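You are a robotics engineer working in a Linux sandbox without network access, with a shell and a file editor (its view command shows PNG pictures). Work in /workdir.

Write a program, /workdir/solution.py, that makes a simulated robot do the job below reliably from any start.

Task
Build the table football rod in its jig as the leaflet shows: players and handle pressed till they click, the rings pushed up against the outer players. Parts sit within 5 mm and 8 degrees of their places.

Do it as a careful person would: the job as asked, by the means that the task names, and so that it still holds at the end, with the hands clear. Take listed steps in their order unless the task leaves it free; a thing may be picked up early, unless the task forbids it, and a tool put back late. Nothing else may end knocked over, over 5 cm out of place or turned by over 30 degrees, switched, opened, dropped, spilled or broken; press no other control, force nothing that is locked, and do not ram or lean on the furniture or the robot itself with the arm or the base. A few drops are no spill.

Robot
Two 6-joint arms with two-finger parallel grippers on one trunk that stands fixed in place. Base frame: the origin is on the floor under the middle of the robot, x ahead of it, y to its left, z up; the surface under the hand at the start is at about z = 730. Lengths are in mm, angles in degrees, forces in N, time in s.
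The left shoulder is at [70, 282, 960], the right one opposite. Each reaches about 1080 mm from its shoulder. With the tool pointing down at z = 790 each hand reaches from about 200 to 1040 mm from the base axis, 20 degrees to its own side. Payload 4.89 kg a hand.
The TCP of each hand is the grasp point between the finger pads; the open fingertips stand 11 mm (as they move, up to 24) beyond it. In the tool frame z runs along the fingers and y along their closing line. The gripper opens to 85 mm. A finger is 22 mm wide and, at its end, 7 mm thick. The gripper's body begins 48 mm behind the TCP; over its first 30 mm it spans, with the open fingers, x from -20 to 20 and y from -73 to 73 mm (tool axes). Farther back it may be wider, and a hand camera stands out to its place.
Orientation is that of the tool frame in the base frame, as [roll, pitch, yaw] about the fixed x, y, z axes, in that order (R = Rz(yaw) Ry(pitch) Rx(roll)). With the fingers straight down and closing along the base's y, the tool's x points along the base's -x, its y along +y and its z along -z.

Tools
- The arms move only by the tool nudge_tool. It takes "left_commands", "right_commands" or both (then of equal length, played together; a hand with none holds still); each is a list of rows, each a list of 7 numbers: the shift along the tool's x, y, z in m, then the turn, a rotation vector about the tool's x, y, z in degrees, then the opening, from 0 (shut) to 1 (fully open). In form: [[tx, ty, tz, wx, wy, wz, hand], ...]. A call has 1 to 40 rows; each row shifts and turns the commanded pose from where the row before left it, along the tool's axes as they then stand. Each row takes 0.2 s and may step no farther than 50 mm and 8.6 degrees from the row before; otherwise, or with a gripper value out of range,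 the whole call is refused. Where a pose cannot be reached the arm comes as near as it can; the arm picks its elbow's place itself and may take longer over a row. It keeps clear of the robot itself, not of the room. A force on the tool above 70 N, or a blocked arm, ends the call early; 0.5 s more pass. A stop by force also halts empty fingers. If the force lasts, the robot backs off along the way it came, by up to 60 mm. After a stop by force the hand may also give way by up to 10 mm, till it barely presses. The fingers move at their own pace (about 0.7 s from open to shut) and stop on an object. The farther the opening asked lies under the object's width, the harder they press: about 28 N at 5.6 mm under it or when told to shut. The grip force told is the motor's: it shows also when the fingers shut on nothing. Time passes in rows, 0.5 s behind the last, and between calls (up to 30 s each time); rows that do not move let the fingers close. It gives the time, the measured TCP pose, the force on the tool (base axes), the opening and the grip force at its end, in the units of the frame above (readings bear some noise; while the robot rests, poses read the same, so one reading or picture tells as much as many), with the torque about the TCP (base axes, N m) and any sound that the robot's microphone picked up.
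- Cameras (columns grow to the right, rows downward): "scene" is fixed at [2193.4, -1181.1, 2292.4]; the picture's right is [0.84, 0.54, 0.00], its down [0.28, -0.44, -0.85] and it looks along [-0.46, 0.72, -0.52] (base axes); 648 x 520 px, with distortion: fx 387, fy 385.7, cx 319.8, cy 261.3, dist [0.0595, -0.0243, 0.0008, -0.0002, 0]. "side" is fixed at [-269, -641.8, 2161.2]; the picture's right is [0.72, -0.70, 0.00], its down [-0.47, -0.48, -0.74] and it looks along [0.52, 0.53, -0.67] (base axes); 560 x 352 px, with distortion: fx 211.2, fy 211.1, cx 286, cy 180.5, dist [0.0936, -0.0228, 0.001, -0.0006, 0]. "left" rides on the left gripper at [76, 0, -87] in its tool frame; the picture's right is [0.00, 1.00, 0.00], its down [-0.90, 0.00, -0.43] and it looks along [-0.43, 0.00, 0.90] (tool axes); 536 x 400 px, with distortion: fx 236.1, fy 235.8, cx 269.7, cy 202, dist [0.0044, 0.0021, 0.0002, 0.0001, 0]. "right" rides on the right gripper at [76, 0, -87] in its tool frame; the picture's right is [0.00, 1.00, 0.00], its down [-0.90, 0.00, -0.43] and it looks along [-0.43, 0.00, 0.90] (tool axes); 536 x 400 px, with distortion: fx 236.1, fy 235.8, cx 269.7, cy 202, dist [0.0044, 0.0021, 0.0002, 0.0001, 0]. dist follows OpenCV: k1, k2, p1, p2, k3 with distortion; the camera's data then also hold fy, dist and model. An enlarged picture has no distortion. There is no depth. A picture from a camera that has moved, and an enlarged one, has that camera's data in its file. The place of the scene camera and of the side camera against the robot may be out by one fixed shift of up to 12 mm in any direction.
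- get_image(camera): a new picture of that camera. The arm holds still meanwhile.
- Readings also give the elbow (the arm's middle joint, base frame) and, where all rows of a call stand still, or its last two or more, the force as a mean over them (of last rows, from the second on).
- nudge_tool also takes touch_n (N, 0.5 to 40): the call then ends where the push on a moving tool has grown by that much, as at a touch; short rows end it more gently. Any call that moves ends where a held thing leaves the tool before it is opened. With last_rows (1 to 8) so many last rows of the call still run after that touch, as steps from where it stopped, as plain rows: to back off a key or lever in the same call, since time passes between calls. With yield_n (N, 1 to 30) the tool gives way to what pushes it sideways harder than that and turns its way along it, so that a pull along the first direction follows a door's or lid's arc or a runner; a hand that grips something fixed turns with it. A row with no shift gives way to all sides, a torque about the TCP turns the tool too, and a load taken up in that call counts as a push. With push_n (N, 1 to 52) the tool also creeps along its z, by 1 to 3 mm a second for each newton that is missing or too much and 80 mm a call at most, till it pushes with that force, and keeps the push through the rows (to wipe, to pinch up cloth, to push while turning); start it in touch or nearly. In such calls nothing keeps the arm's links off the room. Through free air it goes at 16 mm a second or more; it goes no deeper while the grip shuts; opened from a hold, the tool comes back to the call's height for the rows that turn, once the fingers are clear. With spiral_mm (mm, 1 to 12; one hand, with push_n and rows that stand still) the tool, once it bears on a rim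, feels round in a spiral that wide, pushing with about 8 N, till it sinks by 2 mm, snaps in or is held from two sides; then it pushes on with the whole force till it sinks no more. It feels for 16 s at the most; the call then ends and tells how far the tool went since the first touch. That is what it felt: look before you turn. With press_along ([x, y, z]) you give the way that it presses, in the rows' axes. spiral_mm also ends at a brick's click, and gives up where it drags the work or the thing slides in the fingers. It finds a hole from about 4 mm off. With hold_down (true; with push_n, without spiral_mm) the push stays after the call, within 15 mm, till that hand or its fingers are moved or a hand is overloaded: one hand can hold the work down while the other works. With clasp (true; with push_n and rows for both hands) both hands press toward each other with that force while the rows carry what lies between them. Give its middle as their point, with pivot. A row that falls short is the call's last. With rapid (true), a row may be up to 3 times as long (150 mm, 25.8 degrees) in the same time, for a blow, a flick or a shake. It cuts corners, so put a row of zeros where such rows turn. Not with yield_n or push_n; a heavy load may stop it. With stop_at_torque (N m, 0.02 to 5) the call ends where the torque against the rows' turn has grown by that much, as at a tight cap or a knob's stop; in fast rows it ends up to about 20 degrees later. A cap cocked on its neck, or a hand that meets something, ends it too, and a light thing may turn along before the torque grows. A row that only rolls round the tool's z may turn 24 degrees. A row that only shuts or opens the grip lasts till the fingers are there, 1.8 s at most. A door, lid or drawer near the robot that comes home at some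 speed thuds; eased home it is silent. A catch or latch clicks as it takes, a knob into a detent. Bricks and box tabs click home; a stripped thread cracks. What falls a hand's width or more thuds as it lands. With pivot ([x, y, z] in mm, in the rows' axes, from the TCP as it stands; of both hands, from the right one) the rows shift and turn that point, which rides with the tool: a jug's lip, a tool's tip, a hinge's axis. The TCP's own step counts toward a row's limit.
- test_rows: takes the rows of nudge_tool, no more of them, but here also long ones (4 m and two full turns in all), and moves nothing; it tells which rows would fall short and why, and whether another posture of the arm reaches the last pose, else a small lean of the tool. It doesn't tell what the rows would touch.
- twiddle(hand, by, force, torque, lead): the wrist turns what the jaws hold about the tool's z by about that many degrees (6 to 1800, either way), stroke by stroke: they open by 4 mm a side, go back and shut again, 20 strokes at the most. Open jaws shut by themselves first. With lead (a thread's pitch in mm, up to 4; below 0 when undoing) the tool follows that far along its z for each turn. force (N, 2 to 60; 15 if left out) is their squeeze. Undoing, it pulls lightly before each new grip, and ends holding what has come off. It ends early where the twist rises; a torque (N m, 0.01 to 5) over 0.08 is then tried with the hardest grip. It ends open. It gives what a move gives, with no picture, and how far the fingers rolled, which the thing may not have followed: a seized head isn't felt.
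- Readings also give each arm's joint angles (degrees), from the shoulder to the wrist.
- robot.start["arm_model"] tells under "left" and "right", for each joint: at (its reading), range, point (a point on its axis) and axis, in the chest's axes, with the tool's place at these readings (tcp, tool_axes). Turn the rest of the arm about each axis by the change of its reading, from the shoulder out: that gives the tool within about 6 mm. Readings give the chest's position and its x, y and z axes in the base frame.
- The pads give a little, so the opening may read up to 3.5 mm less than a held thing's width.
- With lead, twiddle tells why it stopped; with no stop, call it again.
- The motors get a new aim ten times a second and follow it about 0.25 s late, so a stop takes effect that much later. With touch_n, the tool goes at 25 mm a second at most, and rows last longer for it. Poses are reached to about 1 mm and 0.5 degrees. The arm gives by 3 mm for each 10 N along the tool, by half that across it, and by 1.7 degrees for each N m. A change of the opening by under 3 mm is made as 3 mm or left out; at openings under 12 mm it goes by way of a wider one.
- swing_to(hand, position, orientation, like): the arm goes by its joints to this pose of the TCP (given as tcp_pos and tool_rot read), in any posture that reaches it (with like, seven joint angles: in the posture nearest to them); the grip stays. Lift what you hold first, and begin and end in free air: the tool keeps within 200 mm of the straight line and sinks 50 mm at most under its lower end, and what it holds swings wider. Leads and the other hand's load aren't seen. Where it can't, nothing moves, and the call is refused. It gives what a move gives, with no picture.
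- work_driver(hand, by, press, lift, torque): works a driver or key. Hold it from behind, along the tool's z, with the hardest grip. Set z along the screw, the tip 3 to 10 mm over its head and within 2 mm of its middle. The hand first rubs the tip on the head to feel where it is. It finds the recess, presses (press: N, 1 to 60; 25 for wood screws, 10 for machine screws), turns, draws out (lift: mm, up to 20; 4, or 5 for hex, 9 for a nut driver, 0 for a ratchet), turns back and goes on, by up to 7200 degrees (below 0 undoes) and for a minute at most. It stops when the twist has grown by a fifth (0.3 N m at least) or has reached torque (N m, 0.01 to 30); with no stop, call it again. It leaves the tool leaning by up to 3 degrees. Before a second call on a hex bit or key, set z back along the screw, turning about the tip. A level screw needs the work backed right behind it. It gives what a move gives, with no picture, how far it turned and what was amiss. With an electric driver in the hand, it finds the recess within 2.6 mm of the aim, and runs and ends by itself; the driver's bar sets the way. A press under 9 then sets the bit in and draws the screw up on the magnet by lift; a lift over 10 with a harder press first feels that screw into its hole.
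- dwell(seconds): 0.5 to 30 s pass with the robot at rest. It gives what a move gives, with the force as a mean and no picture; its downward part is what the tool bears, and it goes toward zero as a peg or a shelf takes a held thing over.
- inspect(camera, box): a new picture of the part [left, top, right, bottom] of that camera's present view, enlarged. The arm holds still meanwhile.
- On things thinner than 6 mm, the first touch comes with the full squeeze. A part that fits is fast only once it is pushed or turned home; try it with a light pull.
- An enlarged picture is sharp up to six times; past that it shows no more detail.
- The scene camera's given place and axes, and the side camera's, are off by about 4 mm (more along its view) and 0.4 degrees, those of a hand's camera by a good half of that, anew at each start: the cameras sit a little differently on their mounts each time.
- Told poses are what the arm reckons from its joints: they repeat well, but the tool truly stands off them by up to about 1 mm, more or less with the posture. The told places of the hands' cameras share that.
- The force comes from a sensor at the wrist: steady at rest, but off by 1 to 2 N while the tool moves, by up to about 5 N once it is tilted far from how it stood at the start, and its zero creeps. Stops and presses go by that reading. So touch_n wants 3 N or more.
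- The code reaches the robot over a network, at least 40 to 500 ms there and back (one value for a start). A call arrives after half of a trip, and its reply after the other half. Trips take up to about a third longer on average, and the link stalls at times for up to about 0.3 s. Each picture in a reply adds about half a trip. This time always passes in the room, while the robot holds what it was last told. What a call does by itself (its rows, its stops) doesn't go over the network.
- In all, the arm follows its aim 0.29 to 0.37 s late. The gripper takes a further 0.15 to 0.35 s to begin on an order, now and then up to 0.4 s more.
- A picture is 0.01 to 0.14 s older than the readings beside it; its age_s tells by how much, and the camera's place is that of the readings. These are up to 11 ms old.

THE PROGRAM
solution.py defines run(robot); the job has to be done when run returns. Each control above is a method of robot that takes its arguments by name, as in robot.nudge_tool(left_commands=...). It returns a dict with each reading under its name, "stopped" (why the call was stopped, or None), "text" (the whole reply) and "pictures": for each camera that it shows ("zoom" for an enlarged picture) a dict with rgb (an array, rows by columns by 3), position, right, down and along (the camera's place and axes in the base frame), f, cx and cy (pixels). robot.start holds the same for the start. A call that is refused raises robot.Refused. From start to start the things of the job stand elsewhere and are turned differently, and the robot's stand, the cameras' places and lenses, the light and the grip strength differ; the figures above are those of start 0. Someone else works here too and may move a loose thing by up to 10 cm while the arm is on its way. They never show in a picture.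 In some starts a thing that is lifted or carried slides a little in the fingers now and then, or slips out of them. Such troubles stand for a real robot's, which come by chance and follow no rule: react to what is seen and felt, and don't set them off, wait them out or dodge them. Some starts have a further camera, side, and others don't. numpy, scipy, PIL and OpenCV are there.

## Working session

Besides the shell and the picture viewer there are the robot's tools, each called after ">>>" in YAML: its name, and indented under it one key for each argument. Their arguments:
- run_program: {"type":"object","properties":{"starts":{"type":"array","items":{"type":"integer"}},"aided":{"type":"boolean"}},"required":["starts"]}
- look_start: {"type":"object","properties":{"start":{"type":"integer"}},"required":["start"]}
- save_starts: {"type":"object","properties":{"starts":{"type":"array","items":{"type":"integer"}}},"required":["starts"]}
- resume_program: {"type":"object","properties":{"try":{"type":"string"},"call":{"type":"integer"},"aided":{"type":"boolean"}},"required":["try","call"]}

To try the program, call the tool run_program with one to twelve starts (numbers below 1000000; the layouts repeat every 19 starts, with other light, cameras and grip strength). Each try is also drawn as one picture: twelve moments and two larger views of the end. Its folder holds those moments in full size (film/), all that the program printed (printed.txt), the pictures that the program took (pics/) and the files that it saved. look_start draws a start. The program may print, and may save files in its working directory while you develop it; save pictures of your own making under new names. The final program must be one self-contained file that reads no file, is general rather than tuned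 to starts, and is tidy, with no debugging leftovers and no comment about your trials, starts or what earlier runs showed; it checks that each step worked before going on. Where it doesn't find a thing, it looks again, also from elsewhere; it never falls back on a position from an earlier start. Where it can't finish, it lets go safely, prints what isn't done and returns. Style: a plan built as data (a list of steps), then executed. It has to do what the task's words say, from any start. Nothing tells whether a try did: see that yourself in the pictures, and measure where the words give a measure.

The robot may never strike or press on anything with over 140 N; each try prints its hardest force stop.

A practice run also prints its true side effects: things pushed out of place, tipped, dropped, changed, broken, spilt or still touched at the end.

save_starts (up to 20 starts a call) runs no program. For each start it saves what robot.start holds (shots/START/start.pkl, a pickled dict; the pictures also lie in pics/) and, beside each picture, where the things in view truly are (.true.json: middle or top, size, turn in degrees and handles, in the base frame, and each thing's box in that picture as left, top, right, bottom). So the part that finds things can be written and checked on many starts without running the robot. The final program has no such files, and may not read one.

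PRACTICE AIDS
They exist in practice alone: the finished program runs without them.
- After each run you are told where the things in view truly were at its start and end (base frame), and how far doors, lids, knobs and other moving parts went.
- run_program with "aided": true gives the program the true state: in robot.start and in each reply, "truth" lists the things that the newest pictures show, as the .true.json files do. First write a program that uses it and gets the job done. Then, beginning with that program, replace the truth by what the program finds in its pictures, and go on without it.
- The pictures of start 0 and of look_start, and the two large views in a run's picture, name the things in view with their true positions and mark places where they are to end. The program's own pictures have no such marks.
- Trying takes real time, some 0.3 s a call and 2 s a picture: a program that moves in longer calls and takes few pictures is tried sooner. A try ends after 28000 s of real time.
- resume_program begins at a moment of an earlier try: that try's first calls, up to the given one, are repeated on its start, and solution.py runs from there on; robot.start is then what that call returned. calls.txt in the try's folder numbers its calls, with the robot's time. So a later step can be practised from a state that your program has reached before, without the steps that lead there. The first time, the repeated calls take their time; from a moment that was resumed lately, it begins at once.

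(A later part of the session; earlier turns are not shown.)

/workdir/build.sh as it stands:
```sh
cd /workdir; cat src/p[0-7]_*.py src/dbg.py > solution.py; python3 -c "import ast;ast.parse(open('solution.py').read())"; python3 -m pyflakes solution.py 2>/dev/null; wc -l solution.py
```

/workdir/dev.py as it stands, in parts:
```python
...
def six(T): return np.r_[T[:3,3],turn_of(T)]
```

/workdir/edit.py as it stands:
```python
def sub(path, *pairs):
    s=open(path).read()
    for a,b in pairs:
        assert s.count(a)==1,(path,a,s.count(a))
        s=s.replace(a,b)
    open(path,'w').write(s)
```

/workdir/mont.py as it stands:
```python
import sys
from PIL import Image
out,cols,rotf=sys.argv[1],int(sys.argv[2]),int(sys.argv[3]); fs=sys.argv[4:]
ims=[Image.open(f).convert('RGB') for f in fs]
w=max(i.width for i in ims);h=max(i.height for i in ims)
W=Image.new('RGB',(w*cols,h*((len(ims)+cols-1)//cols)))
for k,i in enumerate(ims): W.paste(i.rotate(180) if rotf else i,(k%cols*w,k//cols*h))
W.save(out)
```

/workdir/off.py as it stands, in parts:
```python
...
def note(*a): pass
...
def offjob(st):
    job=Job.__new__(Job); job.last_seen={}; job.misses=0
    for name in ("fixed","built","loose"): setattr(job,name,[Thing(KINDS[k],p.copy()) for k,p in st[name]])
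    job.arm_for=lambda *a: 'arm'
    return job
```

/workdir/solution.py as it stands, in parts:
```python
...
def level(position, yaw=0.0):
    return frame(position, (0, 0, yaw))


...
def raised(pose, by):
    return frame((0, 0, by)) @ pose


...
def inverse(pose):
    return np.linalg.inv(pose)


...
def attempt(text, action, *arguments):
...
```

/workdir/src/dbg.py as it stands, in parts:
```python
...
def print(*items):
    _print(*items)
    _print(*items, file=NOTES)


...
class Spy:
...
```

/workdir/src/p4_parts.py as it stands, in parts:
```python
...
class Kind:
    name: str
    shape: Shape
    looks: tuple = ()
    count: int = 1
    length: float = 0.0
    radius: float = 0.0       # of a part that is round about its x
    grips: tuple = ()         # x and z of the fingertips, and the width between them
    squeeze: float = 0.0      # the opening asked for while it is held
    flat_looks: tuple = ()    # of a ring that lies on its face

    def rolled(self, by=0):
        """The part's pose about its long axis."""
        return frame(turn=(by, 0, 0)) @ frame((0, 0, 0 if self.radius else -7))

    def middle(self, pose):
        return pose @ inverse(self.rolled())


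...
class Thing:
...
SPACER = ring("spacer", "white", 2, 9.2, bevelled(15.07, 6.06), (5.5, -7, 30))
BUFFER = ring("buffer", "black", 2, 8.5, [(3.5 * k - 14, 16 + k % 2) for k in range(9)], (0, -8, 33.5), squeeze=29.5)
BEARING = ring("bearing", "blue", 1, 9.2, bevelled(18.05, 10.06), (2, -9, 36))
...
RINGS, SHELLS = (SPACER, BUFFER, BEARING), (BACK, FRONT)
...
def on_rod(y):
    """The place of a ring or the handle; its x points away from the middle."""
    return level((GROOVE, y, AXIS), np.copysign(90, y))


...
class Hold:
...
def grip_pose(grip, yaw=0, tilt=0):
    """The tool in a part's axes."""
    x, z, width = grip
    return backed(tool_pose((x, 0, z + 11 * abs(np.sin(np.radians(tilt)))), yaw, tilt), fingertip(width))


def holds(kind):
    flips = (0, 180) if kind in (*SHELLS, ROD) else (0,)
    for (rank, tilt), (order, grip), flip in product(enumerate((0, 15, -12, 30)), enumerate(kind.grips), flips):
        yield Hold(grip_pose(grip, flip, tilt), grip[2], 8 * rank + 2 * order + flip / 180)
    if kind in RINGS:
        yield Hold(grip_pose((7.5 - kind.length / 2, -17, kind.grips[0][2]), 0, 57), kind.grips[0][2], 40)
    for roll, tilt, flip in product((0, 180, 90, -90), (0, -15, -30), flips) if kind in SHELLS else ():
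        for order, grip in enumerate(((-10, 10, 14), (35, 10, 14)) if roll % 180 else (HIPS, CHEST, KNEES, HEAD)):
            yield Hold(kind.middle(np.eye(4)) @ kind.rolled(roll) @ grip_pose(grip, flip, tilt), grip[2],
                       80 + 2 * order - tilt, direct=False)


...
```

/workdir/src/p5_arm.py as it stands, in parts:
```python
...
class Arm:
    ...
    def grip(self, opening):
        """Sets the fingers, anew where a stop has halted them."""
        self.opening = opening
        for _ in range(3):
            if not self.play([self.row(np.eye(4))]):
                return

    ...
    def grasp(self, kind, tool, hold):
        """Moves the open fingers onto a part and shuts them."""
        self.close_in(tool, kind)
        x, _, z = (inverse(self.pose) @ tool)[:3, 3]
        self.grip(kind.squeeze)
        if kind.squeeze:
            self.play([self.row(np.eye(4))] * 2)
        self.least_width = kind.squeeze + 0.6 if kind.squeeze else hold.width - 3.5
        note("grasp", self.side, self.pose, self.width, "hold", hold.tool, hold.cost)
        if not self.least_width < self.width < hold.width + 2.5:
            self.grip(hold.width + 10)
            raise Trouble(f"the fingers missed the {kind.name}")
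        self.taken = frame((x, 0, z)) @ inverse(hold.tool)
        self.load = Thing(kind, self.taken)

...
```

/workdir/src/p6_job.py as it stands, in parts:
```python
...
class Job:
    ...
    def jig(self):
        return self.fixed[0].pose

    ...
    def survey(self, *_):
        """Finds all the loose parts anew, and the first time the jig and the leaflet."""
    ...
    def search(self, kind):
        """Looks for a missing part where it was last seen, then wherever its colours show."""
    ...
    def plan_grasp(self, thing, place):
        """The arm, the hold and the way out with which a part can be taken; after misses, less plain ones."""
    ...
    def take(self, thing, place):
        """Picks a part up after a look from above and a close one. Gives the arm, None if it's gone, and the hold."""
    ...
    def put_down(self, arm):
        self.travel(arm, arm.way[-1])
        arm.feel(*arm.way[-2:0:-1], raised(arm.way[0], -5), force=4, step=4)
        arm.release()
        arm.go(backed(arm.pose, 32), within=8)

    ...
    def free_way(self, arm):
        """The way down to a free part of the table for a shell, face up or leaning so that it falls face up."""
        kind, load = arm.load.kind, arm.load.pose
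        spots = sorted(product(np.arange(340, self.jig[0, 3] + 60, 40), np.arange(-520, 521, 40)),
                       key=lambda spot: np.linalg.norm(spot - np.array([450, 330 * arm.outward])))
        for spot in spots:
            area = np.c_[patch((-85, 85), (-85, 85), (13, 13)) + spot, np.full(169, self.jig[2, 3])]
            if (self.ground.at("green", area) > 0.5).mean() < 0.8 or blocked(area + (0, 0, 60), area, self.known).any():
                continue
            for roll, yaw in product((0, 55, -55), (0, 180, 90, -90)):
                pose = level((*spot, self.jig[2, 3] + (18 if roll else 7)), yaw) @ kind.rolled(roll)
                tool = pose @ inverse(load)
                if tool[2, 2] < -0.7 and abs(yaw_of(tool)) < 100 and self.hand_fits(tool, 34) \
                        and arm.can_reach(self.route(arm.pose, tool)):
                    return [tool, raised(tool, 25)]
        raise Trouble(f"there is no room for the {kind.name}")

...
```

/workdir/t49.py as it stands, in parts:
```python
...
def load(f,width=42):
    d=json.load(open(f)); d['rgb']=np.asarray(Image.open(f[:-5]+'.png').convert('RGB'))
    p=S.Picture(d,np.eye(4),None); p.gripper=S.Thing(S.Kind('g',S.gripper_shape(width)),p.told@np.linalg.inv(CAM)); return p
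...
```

View /workdir/v/chk.png

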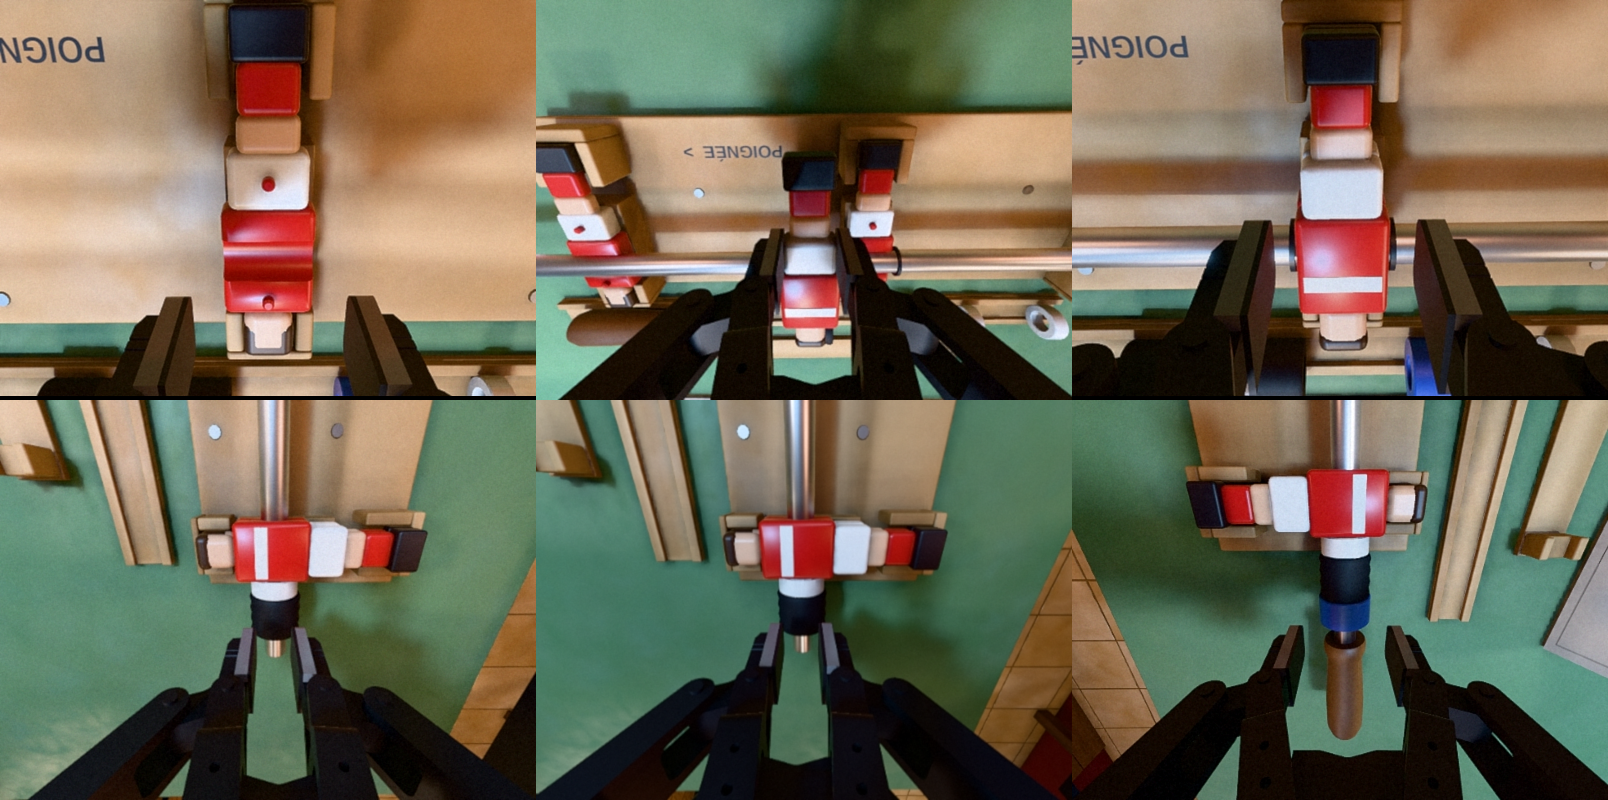

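>>> run_program:
  starts: [810,811,812,813,814,815,816,817,818]

```text
start 810: the program ran to its end; ended at 619 s after 389 calls; force stops 0; side effects: none; picture: runs/069_start810/film.png
truly, at the start (base frame, mm): player back shell middle [468.0, 264.0, 739.0], turned -123.0 degrees; player back shell middle [434.0, -75.0, 739.0], turned -169.0 degrees; player back shell middle [538.0, -362.0, 739.0], turned 45.0 degrees; football rod middle [731.0, -80.0, 758.0], turned 0.0 degrees; spacer middle [672.0, 74.0, 749.0], turned 0.0 degrees; buffer middle [672.0, -74.0, 751.0], turned 91.0 degrees; spacer middle [672.0, 149.0, 749.0], turned 0.0 degrees; buffer middle [672.0, -139.0, 751.0], turned -90.0 degrees; bearing middle [672.0, 5.0, 753.0], turned 180.0 degrees; player front shell middle [660.0, 278.0, 737.0], turned 84.0 degrees; player front shell middle [422.0, 67.0, 737.0], turned -125.0 degrees; player front shell middle [514.0, -508.0, 737.0], turned -110.0 degrees; rod handle middle [672.0, -255.0, 750.0], turned -2.0 degrees; leaflet middle [896.0, -113.0, 863.0], turned -84.0 degrees
truly, at the end (base frame, mm): player back shell middle [556.0, 149.0, 770.0], turned -90.0 degrees; player back shell middle [556.0, -39.0, 770.0], turned -90.0 degrees; player back shell middle [557.0, -230.0, 770.0], turned -90.0 degrees; football rod middle [575.0, -73.0, 775.0], turned -180.0 degrees; spacer middle [576.0, -253.0, 774.0], turned 0.0 degrees; buffer middle [574.0, 192.0, 774.0], turned -1.0 degrees; spacer middle [574.0, 172.0, 774.0], turned 0.0 degrees; buffer middle [576.0, -273.0, 774.0], turned -180.0 degrees; bearing middle [576.0, -298.0, 774.0], turned -180.0 degrees; player front shell middle [556.0, 149.0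, 782.0], turned -90.0 degrees; player front shell middle [556.0, -40.0, 782.0], turned -90.0 degrees; player front shell middle [557.0, -230.0, 782.0], turned -90.0 degrees; rod handle middle [577.0, -373.0, 774.0], turned 1.0 degrees; wash nozzle middle [470.0, -890.0, 746.0], turned -90.0 degrees
The rod is built.

start 811: the program ran to its end; ended at 835 s after 482 calls; force stops 0; side effects: none; picture: runs/069_start811/film.png
truly, at the start (base frame, mm): player back shell middle [380.0, 190.0, 739.0], turned -150.0 degrees; player back shell middle [384.0, -168.0, 739.0], turned 9.0 degrees; player back shell middle [562.0, -483.0, 739.0], turned 4.0 degrees; football rod middle [681.0, -80.0, 758.0], turned 0.0 degrees; spacer middle [622.0, 74.0, 749.0], turned 0.0 degrees; buffer middle [622.0, -74.0, 751.0], turned 91.0 degrees; spacer middle [622.0, 149.0, 749.0], turned 0.0 degrees; buffer middle [622.0, -139.0, 751.0], turned -90.0 degrees; bearing middle [622.0, 5.0, 753.0], turned 180.0 degrees; player front shell middle [543.0, 311.0, 737.0], turned 44.0 degrees; player front shell middle [379.0, 7.0, 737.0], turned 23.0 degrees; player front shell middle [479.0, -355.0, 737.0], turned 63.0 degrees; rod handle middle [622.0, -255.0, 750.0], turned -2.0 degrees; leaflet middle [857.0, -44.0, 863.0], turned -82.0 degrees
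truly, at the end (base frame, mm): player back shell middle [507.0, 149.0, 770.0], turned -90.0 degrees; player back shell middle [506.0, -39.0, 770.0], turned -90.0 degrees; player back shell middle [507.0, -230.0, 770.0], turned -90.0 degrees; football rod middle [526.0, -73.0, 775.0], turned 180.0 degrees; spacer middle [526.0, -253.0, 774.0], turned 0.0 degrees; buffer middle [526.0, 193.0, 774.0], turned 0.0 degrees; spacer middle [526.0, 173.0, 774.0], turned 0.0 degrees; buffer middle [525.0, -273.0, 774.0], turned 180.0 degrees; bearing middle [525.0, -297.0, 774.0], turned 180.0 degrees; player front shell middle [507.0, 149.0, 782.0], turned -90.0 degrees; player front shell middle [506.0, -39.0, 782.0], turned -90.0 degrees; player front shell middle [507.0, -230.0, 782.0], turned -90.0 degrees; rod handle middle [526.0, -373.0, 774.0], turned 180.0 degrees; wash nozzle middle [420.0, -890.0, 746.0], turned -90.0 degrees; wash nozzle middle [480.0, -890.0, 746.0], turned -90.0 degrees
Trouble in 'lay the left front shell': the front shell slipped out of the fingers
The rod is built.

start 812: the program ran to its end; ended at 617 s after 378 calls; force stops 0; side effects: none; picture: runs/069_start812/film.png
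truly, at the start (base frame, mm): player back shell middle [362.0, 248.0, 739.0], turned -167.0 degrees; player back shell middle [369.0, -277.0, 739.0], turned -15.0 degrees; player back shell middle [559.0, -460.0, 739.0], turned -154.0 degrees; football rod middle [681.0, -80.0, 758.0], turned 0.0 degrees; spacer middle [622.0, 74.0, 749.0], turned 0.0 degrees; buffer middle [622.0, -74.0, 751.0], turned 91.0 degrees; spacer middle [622.0, 149.0, 749.0], turned 0.0 degrees; buffer middle [622.0, -139.0, 751.0], turned -90.0 degrees; bearing middle [622.0, 5.0, 753.0], turned 180.0 degrees; player front shell middle [565.0, 279.0, 737.0], turned 115.0 degrees; player front shell middle [388.0, -41.0, 737.0], turned 7.0 degrees; player front shell middle [399.0, -434.0, 737.0], turned -24.0 degrees; rod handle middle [622.0, -255.0, 750.0], turned -2.0 degrees; leaflet middle [838.0, 29.0, 863.0], turned -82.0 degrees
truly, at the end (base frame, mm): player back shell middle [507.0, 149.0, 770.0], turned -90.0 degrees; player back shell middle [507.0, -39.0, 770.0], turned -90.0 degrees; player back shell middle [506.0, -230.0, 770.0], turned -90.0 degrees; football rod middle [526.0, -73.0, 775.0], turned -180.0 degrees; spacer middle [526.0, -253.0, 774.0], turned 0.0 degrees; buffer middle [525.0, 192.0, 774.0], turned -180.0 degrees; spacer middle [525.0, 172.0, 774.0], turned -180.0 degrees; buffer middle [526.0, -273.0, 774.0], turned 0.0 degrees; bearing middle [526.0, -297.0, 774.0], turned 1.0 degrees; player front shell middle [507.0, 149.0, 782.0], turned -90.0 degrees; player front shell middle [507.0, -39.0, 782.0], turned -90.0 degrees; player front shell middle [506.0, -230.0, 782.0], turned -90.0 degrees; rod handle middle [526.0, -373.0, 774.0],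 turned 180.0 degrees; wash nozzle middle [420.0, -890.0, 746.0], turned -90.0 degrees; wash nozzle middle [480.0, -890.0, 746.0], turned -90.0 degrees
The rod is built.

start 813: the program ran to its end; ended at 788 s after 423 calls; force stops 0; side effects: none; picture: runs/069_start813/film.png
truly, at the start (base frame, mm): player back shell middle [358.0, 329.0, 739.0], turned -154.0 degrees; player back shell middle [335.0, -250.0, 739.0], turned 9.0 degrees; player back shell middle [350.0, -395.0, 739.0], turned -93.0 degrees; football rod middle [631.0, -130.0, 758.0], turned 0.0 degrees; spacer middle [571.0, 24.0, 749.0], turned 0.0 degrees; buffer middle [572.0, -124.0, 751.0], turned 91.0 degrees; spacer middle [572.0, 99.0, 749.0], turned 0.0 degrees; buffer middle [572.0, -189.0, 751.0], turned -90.0 degrees; bearing middle [572.0, -45.0, 753.0], turned 180.0 degrees; player front shell middle [321.0, -40.0, 737.0], turned -46.0 degrees; player front shell middle [370.0, 177.0, 737.0], turned 81.0 degrees; player front shell middle [532.0, -451.0, 737.0], turned -89.0 degrees; rod handle middle [572.0, -305.0, 750.0], turned -2.0 degrees; leaflet middle [799.0, -142.0, 863.0], turned -87.0 degrees; nail bag middle [1105.0, -265.0, 1175.0], turned 172.0 degrees
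truly, at the end (base frame, mm): player back shell middle [457.0, 100.0, 770.0], turned -90.0 degrees; player back shell middle [456.0, -89.0, 770.0], turned -90.0 degrees; player back shell middle [456.0, -280.0, 770.0], turned -90.0 degrees; football rod middle [475.0, -123.0, 775.0], turned 180.0 degrees; spacer middle [475.0, -303.0, 774.0], turned 0.0 degrees; buffer middle [476.0, 147.0, 774.0], turned 0.0 degrees; spacer middle [476.0, 127.0, 774.0], turned 0.0 degrees; buffer middle [475.0, -324.0, 774.0], turned 0.0 degrees; bearing middle [683.0, -153.0, 748.0], turned -176.0 degrees; player front shell middle [456.0, -89.0, 782.0], turned -90.0 degrees; player front shell middle [457.0, 100.0, 782.0], turned -90.0 degrees; player front shell middle [456.0, -280.0, 782.0], turned -90.0 degrees; rod handle middle [572.0, -305.0, 750.0], turned -2.0 degrees
Trouble in 'lay the right back shell': the back shell slipped out of the fingers
Trouble in 'thread the bearing': the bearing slipped out of the fingers
Trouble in 'thread the bearing': no hand could take the bearing where it lay
Trouble in 'thread the bearing': no hand could take the bearing where it lay
Trouble in 'thread the bearing': no hand could take the bearing where it lay
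Trouble in 'thread the bearing': no hand could take the bearing where it lay
Trouble in 'thread the bearing': no hand could take the bearing where it lay
Trouble in 'thread the bearing': no hand could take the bearing where it lay
Not done: thread the bearing; put the handle on; press the left player if it has popped open; press the middle player if it has popped open; press the right player if it has popped open; press the handle home; push the right rings up; push the left rings up; make sure that the players and the handle hold

start 814: the program ran to its end; ended at 630 s after 390 calls; force stops 0; side effects: none; picture: runs/069_start814/film.png
truly, at the start (base frame, mm): player back shell middle [439.0, 405.0, 739.0], turned -140.0 degrees; player back shell middle [383.0, -166.0, 739.0], turned 33.0 degrees; player back shell middle [420.0, -322.0, 739.0], turned 63.0 degrees; football rod middle [681.0, -30.0, 758.0], turned 0.0 degrees; spacer middle [622.0, 124.0, 749.0], turned 0.0 degrees; buffer middle [622.0, -24.0, 751.0], turned 91.0 degrees; spacer middle [622.0, 199.0, 749.0], turned 0.0 degrees; buffer middle [622.0, -89.0, 751.0], turned -90.0 degrees; bearing middle [622.0, 55.0, 753.0], turned 180.0 degrees; player front shell middle [441.0, 298.0, 737.0], turned 91.0 degrees; player front shell middle [371.0, 84.0, 737.0], turned 52.0 degrees; player front shell middle [483.0, -515.0, 737.0], turned -37.0 degrees; rod handle middle [622.0, -205.0, 750.0], turned -2.0 degrees; leaflet middle [814.0, -95.0, 863.0], turned -92.0 degrees
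truly, at the end (base frame, mm): player back shell middle [506.0, 199.0, 770.0], turned -90.0 degrees; player back shell middle [506.0, 11.0, 770.0], turned -90.0 degrees; player back shell middle [506.0, -180.0, 770.0], turned -90.0 degrees; football rod middle [525.0, -23.0, 775.0], turned 180.0 degrees; spacer middle [525.0, -203.0, 774.0], turned 0.0 degrees; buffer middle [525.0, 243.0, 774.0], turned 1.0 degrees; spacer middle [525.0, 223.0, 774.0], turned -1.0 degrees; buffer middle [525.0, -223.0, 774.0], turned 0.0 degrees; bearing middle [524.0, -247.0, 774.0], turned 179.0 degrees; player front shell middle [506.0, 199.0, 782.0], turned -90.0 degrees; player front shell middle [506.0, 11.0, 782.0], turned -90.0 degrees; player front shell middle [506.0, -180.0, 782.0], turned -90.0 degrees; rod handle middle [524.0, -323.0, 774.0], turned 0.0 degrees; wash nozzle middle [420.0, -840.0, 746.0], turned -90.0 degrees; wash nozzle middle [480.0, -840.0, 746.0], turned -90.0 degrees; wash nozzle middle [540.0, -840.0, 746.0], turned -90.0 degrees
The rod is built.

start 815: the program ran to its end; ended at 639 s after 380 calls; force stops 0; side effects: none; picture: runs/069_start815/film.png
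truly, at the start (base frame, mm): player back shell middle [543.0, 272.0, 739.0], turned -101.0 degrees; player back shell middle [542.0, -304.0, 739.0], turned 79.0 degrees; player back shell middle [622.0, -455.0, 739.0], turned -13.0 degrees; football rod middle [781.0, -80.0, 758.0], turned 0.0 degrees; spacer middle [722.0, 74.0, 749.0], turned 0.0 degrees; buffer middle [722.0, -74.0, 751.0], turned 91.0 degrees; spacer middle [722.0, 149.0, 749.0], turned 0.0 degrees; buffer middle [722.0, -139.0, 751.0], turned -90.0 degrees; bearing middle [722.0, 5.0, 753.0], turned 180.0 degrees; player front shell middle [714.0, 279.0, 737.0], turned -17.0 degrees; player front shell middle [476.0, 152.0, 737.0], turned 164.0 degrees; player front shell middle [514.0, -465.0, 737.0], turned 49.0 degrees; rod handle middle [722.0, -255.0, 750.0], turned -2.0 degrees; leaflet middle [969.0, -119.0, 863.0], turned -87.0 degrees
truly, at the end (base frame, mm): player back shell middle [606.0, 150.0, 770.0], turned -90.0 degrees; player back shell middle [606.0, -39.0, 770.0], turned -90.0 degrees; player back shell middle [606.0, -230.0, 770.0], turned -90.0 degrees; football rod middle [625.0, -73.0, 775.0], turned 180.0 degrees; spacer middle [626.0, -253.0, 774.0], turned 0.0 degrees; buffer middle [625.0, 193.0, 774.0], turned 180.0 degrees; spacer middle [626.0, 173.0, 774.0], turned 0.0 degrees; buffer middle [625.0, -273.0, 774.0], turned 179.0 degrees; bearing middle [626.0, -297.0, 774.0], turned 0.0 degrees; player front shell middle [606.0, 150.0, 782.0], turned -90.0 degrees; player front shell middle [606.0, -40.0, 782.0], turned -90.0 degrees; player front shell middle [606.0, -230.0, 782.0], turned -90.0 degrees; rod handle middle [626.0, -373.0, 774.0], turned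 3.0 degrees
The rod is built.

start 816: the program ran to its end; ended at 666 s after 394 calls; force stops 0; side effects: none; picture: runs/069_start816/film.png
truly, at the start (base frame, mm): player back shell middle [370.0, 328.0, 739.0], turned 141.0 degrees; player back shell middle [348.0, -118.0, 739.0], turned 53.0 degrees; player back shell middle [538.0, -396.0, 739.0], turned 177.0 degrees; football rod middle [681.0, -30.0, 758.0], turned 0.0 degrees; spacer middle [622.0, 124.0, 749.0], turned 0.0 degrees; buffer middle [622.0, -24.0, 751.0], turned 91.0 degrees; spacer middle [622.0, 199.0, 749.0], turned 0.0 degrees; buffer middle [622.0, -89.0, 751.0], turned -90.0 degrees; bearing middle [622.0, 55.0, 753.0], turned 180.0 degrees; player front shell middle [513.0, 325.0, 737.0], turned 60.0 degrees; player front shell middle [365.0, 105.0, 737.0], turned -4.0 degrees; player front shell middle [318.0, -324.0, 737.0], turned -13.0 degrees; rod handle middle [622.0, -205.0, 750.0], turned -2.0 degrees; leaflet middle [869.0, -17.0, 863.0], turned -90.0 degrees
truly, at the end (base frame, mm): player back shell middle [506.0, 199.0, 770.0], turned -90.0 degrees; player back shell middle [507.0, 11.0, 770.0], turned -90.0 degrees; player back shell middle [506.0, -180.0, 770.0], turned -90.0 degrees; football rod middle [525.0, -23.0, 775.0], turned -180.0 degrees; spacer middle [525.0, -203.0, 774.0], turned 0.0 degrees; buffer middle [525.0, 242.0, 774.0], turned 178.0 degrees; spacer middle [525.0, 222.0, 774.0], turned 1.0 degrees; buffer middle [526.0, -223.0, 774.0], turned 0.0 degrees; bearing middle [525.0, -247.0, 774.0], turned 178.0 degrees; player front shell middle [506.0, 199.0, 782.0], turned -90.0 degrees; player front shell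 middle [507.0, 11.0, 782.0], turned -90.0 degrees; player front shell middle [506.0, -180.0, 782.0], turned -90.0 degrees; rod handle middle [526.0, -323.0, 774.0], turned 2.0 degrees; wash nozzle middle [420.0, -840.0, 746.0], turned -90.0 degrees; wash nozzle middle [480.0, -840.0, 746.0], turned -90.0 degrees; wash nozzle middle [540.0, -840.0, 746.0], turned -90.0 degrees
The rod is built.

start 817: the program ran to its end; ended at 607 s after 397 calls; force stops 0; side effects: none; picture: runs/069_start817/film.png
truly, at the start (base frame, mm): player back shell middle [520.0, 353.0, 739.0], turned -62.0 degrees; player back shell middle [617.0, -378.0, 739.0], turned -135.0 degrees; player back shell middle [499.0, -356.0, 739.0], turned 172.0 degrees; football rod middle [781.0, -80.0, 758.0], turned 0.0 degrees; spacer middle [722.0, 74.0, 749.0], turned 0.0 degrees; buffer middle [722.0, -74.0, 751.0], turned 91.0 degrees; spacer middle [722.0, 149.0, 749.0], turned 0.0 degrees; buffer middle [722.0, -139.0, 751.0], turned -90.0 degrees; bearing middle [722.0, 5.0, 753.0], turned 180.0 degrees; player front shell middle [658.0, 320.0, 737.0], turned 35.0 degrees; player front shell middle [468.0, -1.0, 737.0], turned 134.0 degrees; player front shell middle [548.0, -565.0, 737.0], turned -18.0 degrees; rod handle middle [722.0, -255.0, 750.0], turned -2.0 degrees
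truly, at the end (base frame, mm): player back shell middle [606.0, 149.0, 770.0], turned -90.0 degrees; player back shell middle [606.0, -230.0, 770.0], turned -90.0 degrees; player back shell middle [606.0, -39.0, 770.0], turned -90.0 degrees; football rod middle [625.0, -73.0, 775.0], turned 180.0 degrees; spacer middle [625.0, -253.0, 774.0], turned 0.0 degrees; buffer middle [625.0, 192.0, 774.0], turned -2.0 degrees; spacer middle [625.0, 172.0, 774.0], turned 0.0 degrees; buffer middle [625.0, -273.0, 774.0], turned 0.0 degrees; bearing middle [625.0, -298.0, 774.0], turned 180.0 degrees; player front shell middle [606.0, 149.0, 782.0], turned -90.0 degrees; player front shell middle [606.0, -40.0, 782.0], turned -90.0 degrees; player front shell middle [606.0, -230.0, 782.0], turned -90.0 degrees; rod handle middle [625.0, -373.0, 774.0], turned 0.0 degrees
The rod is built.

start 818: the program ran to its end; ended at 842 s after 503 calls; force stops 0; side effects: none; picture: runs/069_start818/film.png
truly, at the start (base frame, mm): player back shell middle [395.0, 318.0, 739.0], turned -118.0 degrees; player back shell middle [344.0, -220.0, 739.0], turned -4.0 degrees; player back shell middle [558.0, -427.0, 739.0], turned 103.0 degrees; football rod middle [631.0, -80.0, 758.0], turned 0.0 degrees; spacer middle [572.0, 74.0, 749.0], turned 0.0 degrees; buffer middle [572.0, -74.0, 751.0], turned 91.0 degrees; spacer middle [572.0, 149.0, 749.0], turned 0.0 degrees; buffer middle [572.0, -139.0, 751.0], turned -90.0 degrees; bearing middle [572.0, 5.0, 753.0], turned 180.0 degrees; player front shell middle [325.0, 133.0, 737.0], turned 11.0 degrees; player front shell middle [307.0, -75.0, 737.0], turned -1.0 degrees; player front shell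 middle [323.0, -465.0, 737.0], turned 11.0 degrees; rod handle middle [572.0, -255.0, 750.0], turned -2.0 degrees; leaflet middle [770.0, -185.0, 863.0], turned -92.0 degrees
truly, at the end (base frame, mm): player back shell middle [457.0, 150.0, 770.0], turned -90.0 degrees; player back shell middle [456.0, -39.0, 770.0], turned -90.0 degrees; player back shell middle [455.0, -230.0, 770.0], turned -90.0 degrees; football rod middle [475.0, -73.0, 775.0], turned 180.0 degrees; spacer middle [474.0, -253.0, 774.0], turned 0.0 degrees; buffer middle [476.0, 193.0, 774.0], turned 179.0 degrees; spacer middle [476.0, 173.0, 774.0], turned 0.0 degrees; buffer middle [474.0, -273.0, 774.0], turned 0.0 degrees; bearing middle [474.0, -298.0, 774.0], turned 0.0 degrees; player front shell middle [457.0, 149.0, 782.0], turned -90.0 degrees; player front shell middle [456.0, -39.0, 782.0], turned -90.0 degrees; player front shell middle [455.0, -230.0, 782.0], turned -90.0 degrees; rod handle middle [474.0, -373.0, 774.0], turned 0.0 degrees; wash nozzle middle [370.0, -890.0, 746.0], turned -90.0 degrees; wash nozzle middle [430.0, -890.0, 746.0], turned -90.0 degrees
Trouble in 'lay the right back shell': the back shell slipped out of the fingers
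Trouble in 'lay the right back shell': the back shell does not lie in its place
The rod is built.
```

```bash
cd /workdir && F=$(ls runs/069_start813/pics/*.png | tail -3) && python3 mont.py v/f813.png 3 0 $F && export OMP_NUM_THREADS=1 && cat off.py | head -40
```

```text
from dev import *
import pickle
def note(*a): pass
for f in sorted(glob.glob('/workdir/src/p[5-7]_*.py')): exec(compile(open(f).read(),f,'exec'))
KINDS={k.name:k for k in (JIG,LEAFLET,ROD,*SHELLS,*RINGS,HANDLE)}
def offjob(st):
    job=Job.__new__(Job); job.last_seen={}; job.misses=0
    for name in ("fixed","built","loose"): setattr(job,name,[Thing(KINDS[k],p.copy()) for k,p in st[name]])
    job.arm_for=lambda *a: 'arm'
    return job
```

View /workdir/v/f813.png

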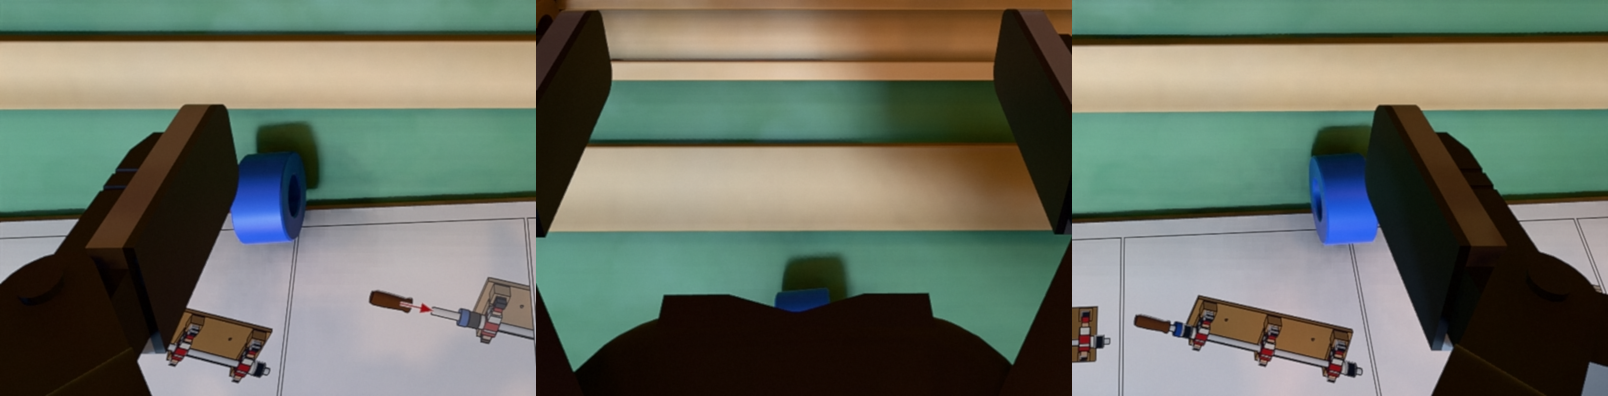

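```bash
cd /workdir && export OMP_NUM_THREADS=1 && python3 - <<'P'
from edit import sub
sub('src/p4_parts.py',('''0, 57), kind.grips[0][2], 40)
''','''0, 57), kind.grips[0][2], 40)
        yield Hold(grip_pose((0, -6, kind.length), 90), kind.length, 90, direct=False)    # by its faces
'''))
sub('src/p5_arm.py',('''        self.grip(kind.squeeze)
        if kind.squeeze:''','''        self.grip(hold.width - kind.squeeze if kind.squeeze else 0)
        if kind.squeeze:'''),
 ('self.least_width = kind.squeeze + 0.6 if kind.squeeze else hold.width - 3.5','self.least_width = self.opening + 0.6 if kind.squeeze else hold.width - 3.5'))
sub('src/p4_parts.py',('squeeze=29.5','squeeze=4'),('# the opening asked for while it is held','# for a soft part, how far under its width the fingers are asked to go'))
sub('src/p6_job.py',('self.jig[2, 3] + (18 if roll else 7)), yaw)','self.jig[2, 3] + (kind.radius or (18 if roll else 7))), yaw)'),
 ('"""The way down to a free part of the table for a shell, face up or leaning so that it falls face up."""','"""The way down to a free part of the table; a shell goes face up, or leaning so that it falls face up."""'))
P
grep -n "squeeze" src/p[0-7]*.py; cat > exp7.py <<'P'

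def run(robot):
    spy = Spy(robot)
    job = Job(spy)
    job.survey()
    leaflet = job.fixed[1].pose
    for kind, y in ((BEARING, -257),):
        thing = next(t for t in job.loose if t.kind is kind)
        arm, hold = job.take(thing, on_rod(y))
        goal = leaflet @ level((-kind.radius - 14, 0, kind.radius), -90)
        tool = goal @ inverse(arm.load.pose)
        arm.way = [tool, raised(tool, 25)]
        job.put_down(arm)
        job.last_seen[kind] = goal
        job.search(kind)
        holds_all = globals()["holds"]
        globals()["holds"] = lambda k: (h for h in holds_all(k) if not h.direct or job.loose_moved)
        job.loose_moved = False
        down = job.put_down
        def put(a):
            down(a); job.loose_moved = True; note("PUT DOWN")
        job.put_down = put
        print("fetch", attempt("fetch", job.fetch, kind, on_rod(y)), [(a.side, a.load is not None, a.width) for a in job.arms.values()])
P
bash build.sh && cat exp7.py >> solution.py && cat > t54.py <<'P'
from off import *
S=pickle.load(open('runs/063_start524/states.pkl','rb')); job=offjob(S['thread the right spacer']); job.shove=lambda *a:None
L=job.fixed[1].pose
for kind in RINGS:
  for gap in (-2,1):
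    for yaw in (90,70):
        t=Thing(kind,L@level((-kind.radius*0.75-4-gap,20,kind.radius),yaw)); job.misses=0
        try: a,h,w=job.plan_grasp(t,on_rod(-257)); print(kind.name,gap,yaw,h.direct,six(w[0]))
        except Trouble as e: print(kind.name,gap,yaw,e)
P
timeout 40 python3 t54.py
```

```text
src/p4_parts.py:12:    squeeze: float = 0.0      # for a soft part, how far under its width the fingers are asked to go
src/p4_parts.py:29:def ring(name, colour, count, bore, profile, grip, squeeze=0.0):
src/p4_parts.py:32:                (grip, (grip[0], -2, grip[2])), squeeze, flat_ring_looks(colour, bore, radius))
src/p4_parts.py:45:BUFFER = ring("buffer", "black", 2, 8.5, [(3.5 * k - 14, 16 + k % 2) for k in range(9)], (0, -8, 33.5), squeeze=4)
src/p5_arm.py:145:        self.grip(hold.width - kind.squeeze if kind.squeeze else 0)
src/p5_arm.py:146:        if kind.squeeze:
src/p5_arm.py:148:        self.least_width = self.opening + 0.6 if kind.squeeze else hold.width - 3.5
src/p6_job.py:201:        squashed = np.diag([1, arm.width / kind.grips[0][2] if kind.squeeze else 1, 1, 1])
src/p6_job.py:492:            if kind.squeeze:
1796 solution.py
spacer -2 90 False [705.19 -82.04 759.3    3.77 143.96  -1.22]
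spacer -2 70 no hand could take the spacer where it lay
spacer 1 90 False [712.79 -82.44 762.74   4.71 179.94  -0.  ]
spacer 1 70 no hand could take the spacer where it lay
buffer -2 90 False [707.09 -82.14 762.93   4.08 155.95  -0.87]
buffer -2 70 no hand could take the buffer where it lay
buffer 1 90 False [711.34 -82.37 764.47   4.71 179.94  -0.  ]
buffer 1 70 no hand could take the buffer where it lay
bearing -2 90 False [713.55 -82.48 765.69   4.71 179.94  -0.  ]
bearing -2 70 no hand could take the bearing where it lay
bearing 1 90 False [710.55 -82.32 765.69   4.71 179.94  -0.  ]
bearing 1 70 False [703.81 -79.46 764.14  31.17 153.21  -6.63]
```

>>> run_program:
  starts: [813]
  aided: true

```text
start 813: the program crashed; ended at 148 s after 58 calls; force stops 0; side effects: none; picture: runs/070_start813/film.png
truly, at the start (base frame, mm): player back shell middle [358.0, 329.0, 739.0], turned -154.0 degrees; player back shell middle [335.0, -250.0, 739.0], turned 9.0 degrees; player back shell middle [350.0, -395.0, 739.0], turned -93.0 degrees; football rod middle [631.0, -130.0, 758.0], turned 0.0 degrees; spacer middle [571.0, 24.0, 749.0], turned 0.0 degrees; buffer middle [572.0, -124.0, 751.0], turned 91.0 degrees; spacer middle [572.0, 99.0, 749.0], turned 0.0 degrees; buffer middle [572.0, -189.0, 751.0], turned -90.0 degrees; bearing middle [572.0, -45.0, 753.0], turned 180.0 degrees; player front shell middle [321.0, -40.0, 737.0], turned -46.0 degrees; player front shell middle [370.0, 177.0, 737.0], turned 81.0 degrees; player front shell middle [532.0, -451.0, 737.0], turned -89.0 degrees; rod handle middle [572.0, -305.0, 750.0], turned -2.0 degrees; leaflet middle [799.0, -142.0, 863.0], turned -87.0 degrees; nail bag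 middle [1105.0, -265.0, 1175.0], turned 172.0 degrees
truly, at the end (base frame, mm): player back shell middle [358.0, 329.0, 739.0], turned -154.0 degrees; player back shell middle [335.0, -250.0, 739.0], turned 9.0 degrees; player back shell middle [350.0, -395.0, 739.0], turned -93.0 degrees; football rod middle [631.0, -130.0, 758.0], turned 0.0 degrees; spacer middle [571.0, 24.0, 749.0], turned 0.0 degrees; buffer middle [572.0, -124.0, 751.0], turned 91.0 degrees; spacer middle [572.0, 99.0, 749.0], turned 0.0 degrees; buffer middle [572.0, -189.0, 751.0], turned -90.0 degrees; bearing middle [669.0, -149.0, 748.0], turned 3.0 degrees; player front shell middle [321.0, -40.0, 737.0], turned -46.0 degrees; player front shell middle [370.0, 177.0, 737.0], turned 81.0 degrees; player front shell middle [532.0, -451.0, 737.0], turned -89.0 degrees; rod handle middle [572.0, -305.0, 750.0], turned -2.0 degrees; leaflet middle [799.0, -142.0, 863.0], turned -87.0 degrees
Traceback (most recent call last):
  File "solution.py", line 1811, in run
    job.search(kind)
    ~~~~~~~~~~^^^^^^
  File "solution.py", line 1151, in search
    self.examine(kind, self.last_seen.pop(kind))
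    ~~~~~~~~~~~~^^^^^^^^^^^^^^^^^^^^^^^^^^^^^^^^
  File "solution.py", line 1786, in examine
    STATES["start"].setdefault("examined", []).append(dict(kind=kind.name, near=near, known=known, log=(n, len(LOG)), truth=truth, pics=EXAMINED[:]))
    ~~~~~~^^^^^^^^^
KeyError: 'start'
```

```bash
cd /workdir && sed -i 's/^    spy = Spy(robot)$/    spy = Spy(robot); STATES["start"] = {}/' exp7.py && bash build.sh && cat exp7.py >> solution.py
```

```text
1796 solution.py
```

>>> run_program:
  starts: [813]
  aided: true

```text
start 813: the program ran to its end; ended at 221 s after 92 calls; force stops 0; side effects: rod bearing r is still touched; picture: runs/071_start813/film.png
truly, at the start (base frame, mm): player back shell middle [358.0, 329.0, 739.0], turned -154.0 degrees; player back shell middle [335.0, -250.0, 739.0], turned 9.0 degrees; player back shell middle [350.0, -395.0, 739.0], turned -93.0 degrees; football rod middle [631.0, -130.0, 758.0], turned 0.0 degrees; spacer middle [571.0, 24.0, 749.0], turned 0.0 degrees; buffer middle [572.0, -124.0, 751.0], turned 91.0 degrees; spacer middle [572.0, 99.0, 749.0], turned 0.0 degrees; buffer middle [572.0, -189.0, 751.0], turned -90.0 degrees; bearing middle [572.0, -45.0, 753.0], turned 180.0 degrees; player front shell middle [321.0, -40.0, 737.0], turned -46.0 degrees; player front shell middle [370.0, 177.0, 737.0], turned 81.0 degrees; player front shell middle [532.0, -451.0, 737.0], turned -89.0 degrees; rod handle middle [572.0, -305.0, 750.0], turned -2.0 degrees; leaflet middle [799.0, -142.0, 863.0], turned -87.0 degrees; nail bag middle [1105.0, -265.0, 1175.0], turned 172.0 degrees
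truly, at the end (base frame, mm): player back shell middle [358.0, 329.0, 739.0], turned -154.0 degrees; player back shell middle [335.0, -250.0, 739.0], turned 9.0 degrees; player back shell middle [350.0, -395.0, 739.0], turned -93.0 degrees; football rod middle [631.0, -130.0, 758.0], turned 0.0 degrees; spacer middle [571.0, 24.0, 749.0], turned 0.0 degrees; buffer middle [572.0, -124.0, 751.0], turned 91.0 degrees; spacer middle [572.0, 99.0, 749.0], turned 0.0 degrees; buffer middle [572.0, -189.0, 751.0], turned -90.0 degrees; bearing middle [380.0, -536.0, 820.0], turned 90.0 degrees; player front shell middle [321.0, -40.0, 737.0], turned -46.0 degrees; player front shell middle [370.0, 177.0, 737.0], turned 81.0 degrees; player front shell middle [532.0, -451.0, 737.0], turned -89.0 degrees; rod handle middle [572.0, -305.0, 750.0], turned -2.0 degrees
fetch True [('left', False, 0.0), ('right', True, 35.7)]
```

```bash
cd /workdir && tail -n 28 runs/071_start813/notes.txt | cut -c1-170; bash final.sh; diff bak/final_1630.py solution.py
```

```text
    buffer (572.4 -123.9 749.6 | 0.0 0.0 91.2) 
    rod (631.8 -129.8 756.5 | 0.0 0.0 -89.9) 
    buffer (572.6 -189.2 749.3 | 0.0 0.0 89.2) 
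    back shell (335.5 -251.0 728.9 | 0.0 0.0 98.6) 
    handle (572.0 -305.8 749.3 | 0.0 0.0 -90.0) 
    back shell (349.7 -395.5 728.8 | 0.0 0.0 -2.5) 
    front shell (532.1 -452.9 729.3 | 0.0 0.0 0.7)
look bearing (-1.0 0.1 -1.5 | 0.0 0.0 0.8) 1.09
look bearing (0.1 0.2 0.0 | 0.0 0.0 -0.1) 1.08
grasp right (571.8 -47.2 766.5 | -127.2 -127.0 -0.3) 35.70 hold (2.0 0.0 14.3 | 0.0 180.0 0.0) 0.00
      TRUE bearing [661.0, -149.0, 748.0] 3.00 90 [723.0, 773.0]
   looks bearing (672.3 -148.7 743.4 | 1.3 9.1 99.8) 0.95
   looks bearing (678.9 -148.6 734.8 | -24.1 9.5 51.0) 0.77
examine bearing (672.0 -148.4 749.5 | 0.0 0.0 -87.0) -> (665.3 -148.5 744.2 | 3.6 -3.6 98.1) 0.83
      TRUTH ([661.0, -149.0, 748.0], 3.0, 90, [723.0, 773.0])
look bearing (1.5 2.8 2.4 | 0.0 0.0 -4.3) 1.01
look bearing (0.2 1.4 0.4 | 0.0 0.0 -0.6) 0.92
grasp right (661.3 -148.9 765.6 | 4.9 -179.7 -7.1) 20.10 hold (-0.0 -0.0 18.0 | -127.3 127.3 0.0) 90
PUT DOWN
      TRUE bearing [381.0, -536.0, 748.0] 90.00 90 [728.0, 768.0]
   looks bearing (383.1 -534.3 746.5 | 1.0 -8.7 0.8) 1.00
   looks bearing (382.2 -537.6 739.7 | -16.9 -23.5 92.4) 0.96
examine bearing (380.4 -520.7 749.5 | 0.0 0.0 0.2) -> (381.3 -535.6 747.0 | 0.1 -0.1 -179.2) 0.81
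      TRUTH ([381.0, -536.0, 748.0], 90.0, 90, [728.0, 768.0])
look bearing (1.4 0.6 -0.2 | -0.0 -0.0 -0.7) 1.06
look bearing (0.2 -0.1 0.2 | 0.0 -0.0 0.0) 1.06
grasp right (378.1 -536.2 761.6 | -180.0 -0.3 0.0) 35.70 hold (2.0 0.0 14.3 | 0.0 180.0 0.0) 0.00
fetch True [('left', False, 0.0), ('right', True, 35.7)]
1609 lines; notes left: 0
UNUSED in module {'direct', 'SIZE', 'vital', 'CELL', 'flat_looks', 'CORNER', 'length', 'grips', 'cost'}
605c605
<     squeeze: float = 0.0      # the opening asked for while it is held
---
>     squeeze: float = 0.0      # for a soft part, how far under its width the fingers are asked to go
638c638
< BUFFER = ring("buffer", "black", 2, 8.5, [(3.5 * k - 14, 16 + k % 2) for k in range(9)], (0, -8, 33.5), squeeze=29.5)
---
> BUFFER = ring("buffer", "black", 2, 8.5, [(3.5 * k - 14, 16 + k % 2) for k in range(9)], (0, -8, 33.5), squeeze=4)
812a813
>         yield Hold(grip_pose((0, -6, kind.length), 90), kind.length, 90, direct=False)    # by its faces
976c977
<         self.grip(kind.squeeze)
---
>         self.grip(hold.width - kind.squeeze if kind.squeeze else 0)
979c980
<         self.least_width = kind.squeeze + 0.6 if kind.squeeze else hold.width - 3.5
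---
>         self.least_width = self.opening + 0.6 if kind.squeeze else hold.width - 3.5
1335c1336
<         """The way down to a free part of the table for a shell, face up or leaning so that it falls face up."""
---
>         """The way down to a free part of the table; a shell goes face up, or leaning so that it falls face up."""
1344c1345
<                 pose = level((*spot, self.jig[2, 3] + (18 if roll else 7)), yaw) @ kind.rolled(roll)
---
>                 pose = level((*spot, self.jig[2, 3] + (kind.radius or (18 if roll else 7))), yaw) @ kind.rolled(roll)
```

```bash
cd /workdir; wc -l solution.py; python3 -m py_compile solution.py && echo ok
```

```text
1608 solution.py
ok
```

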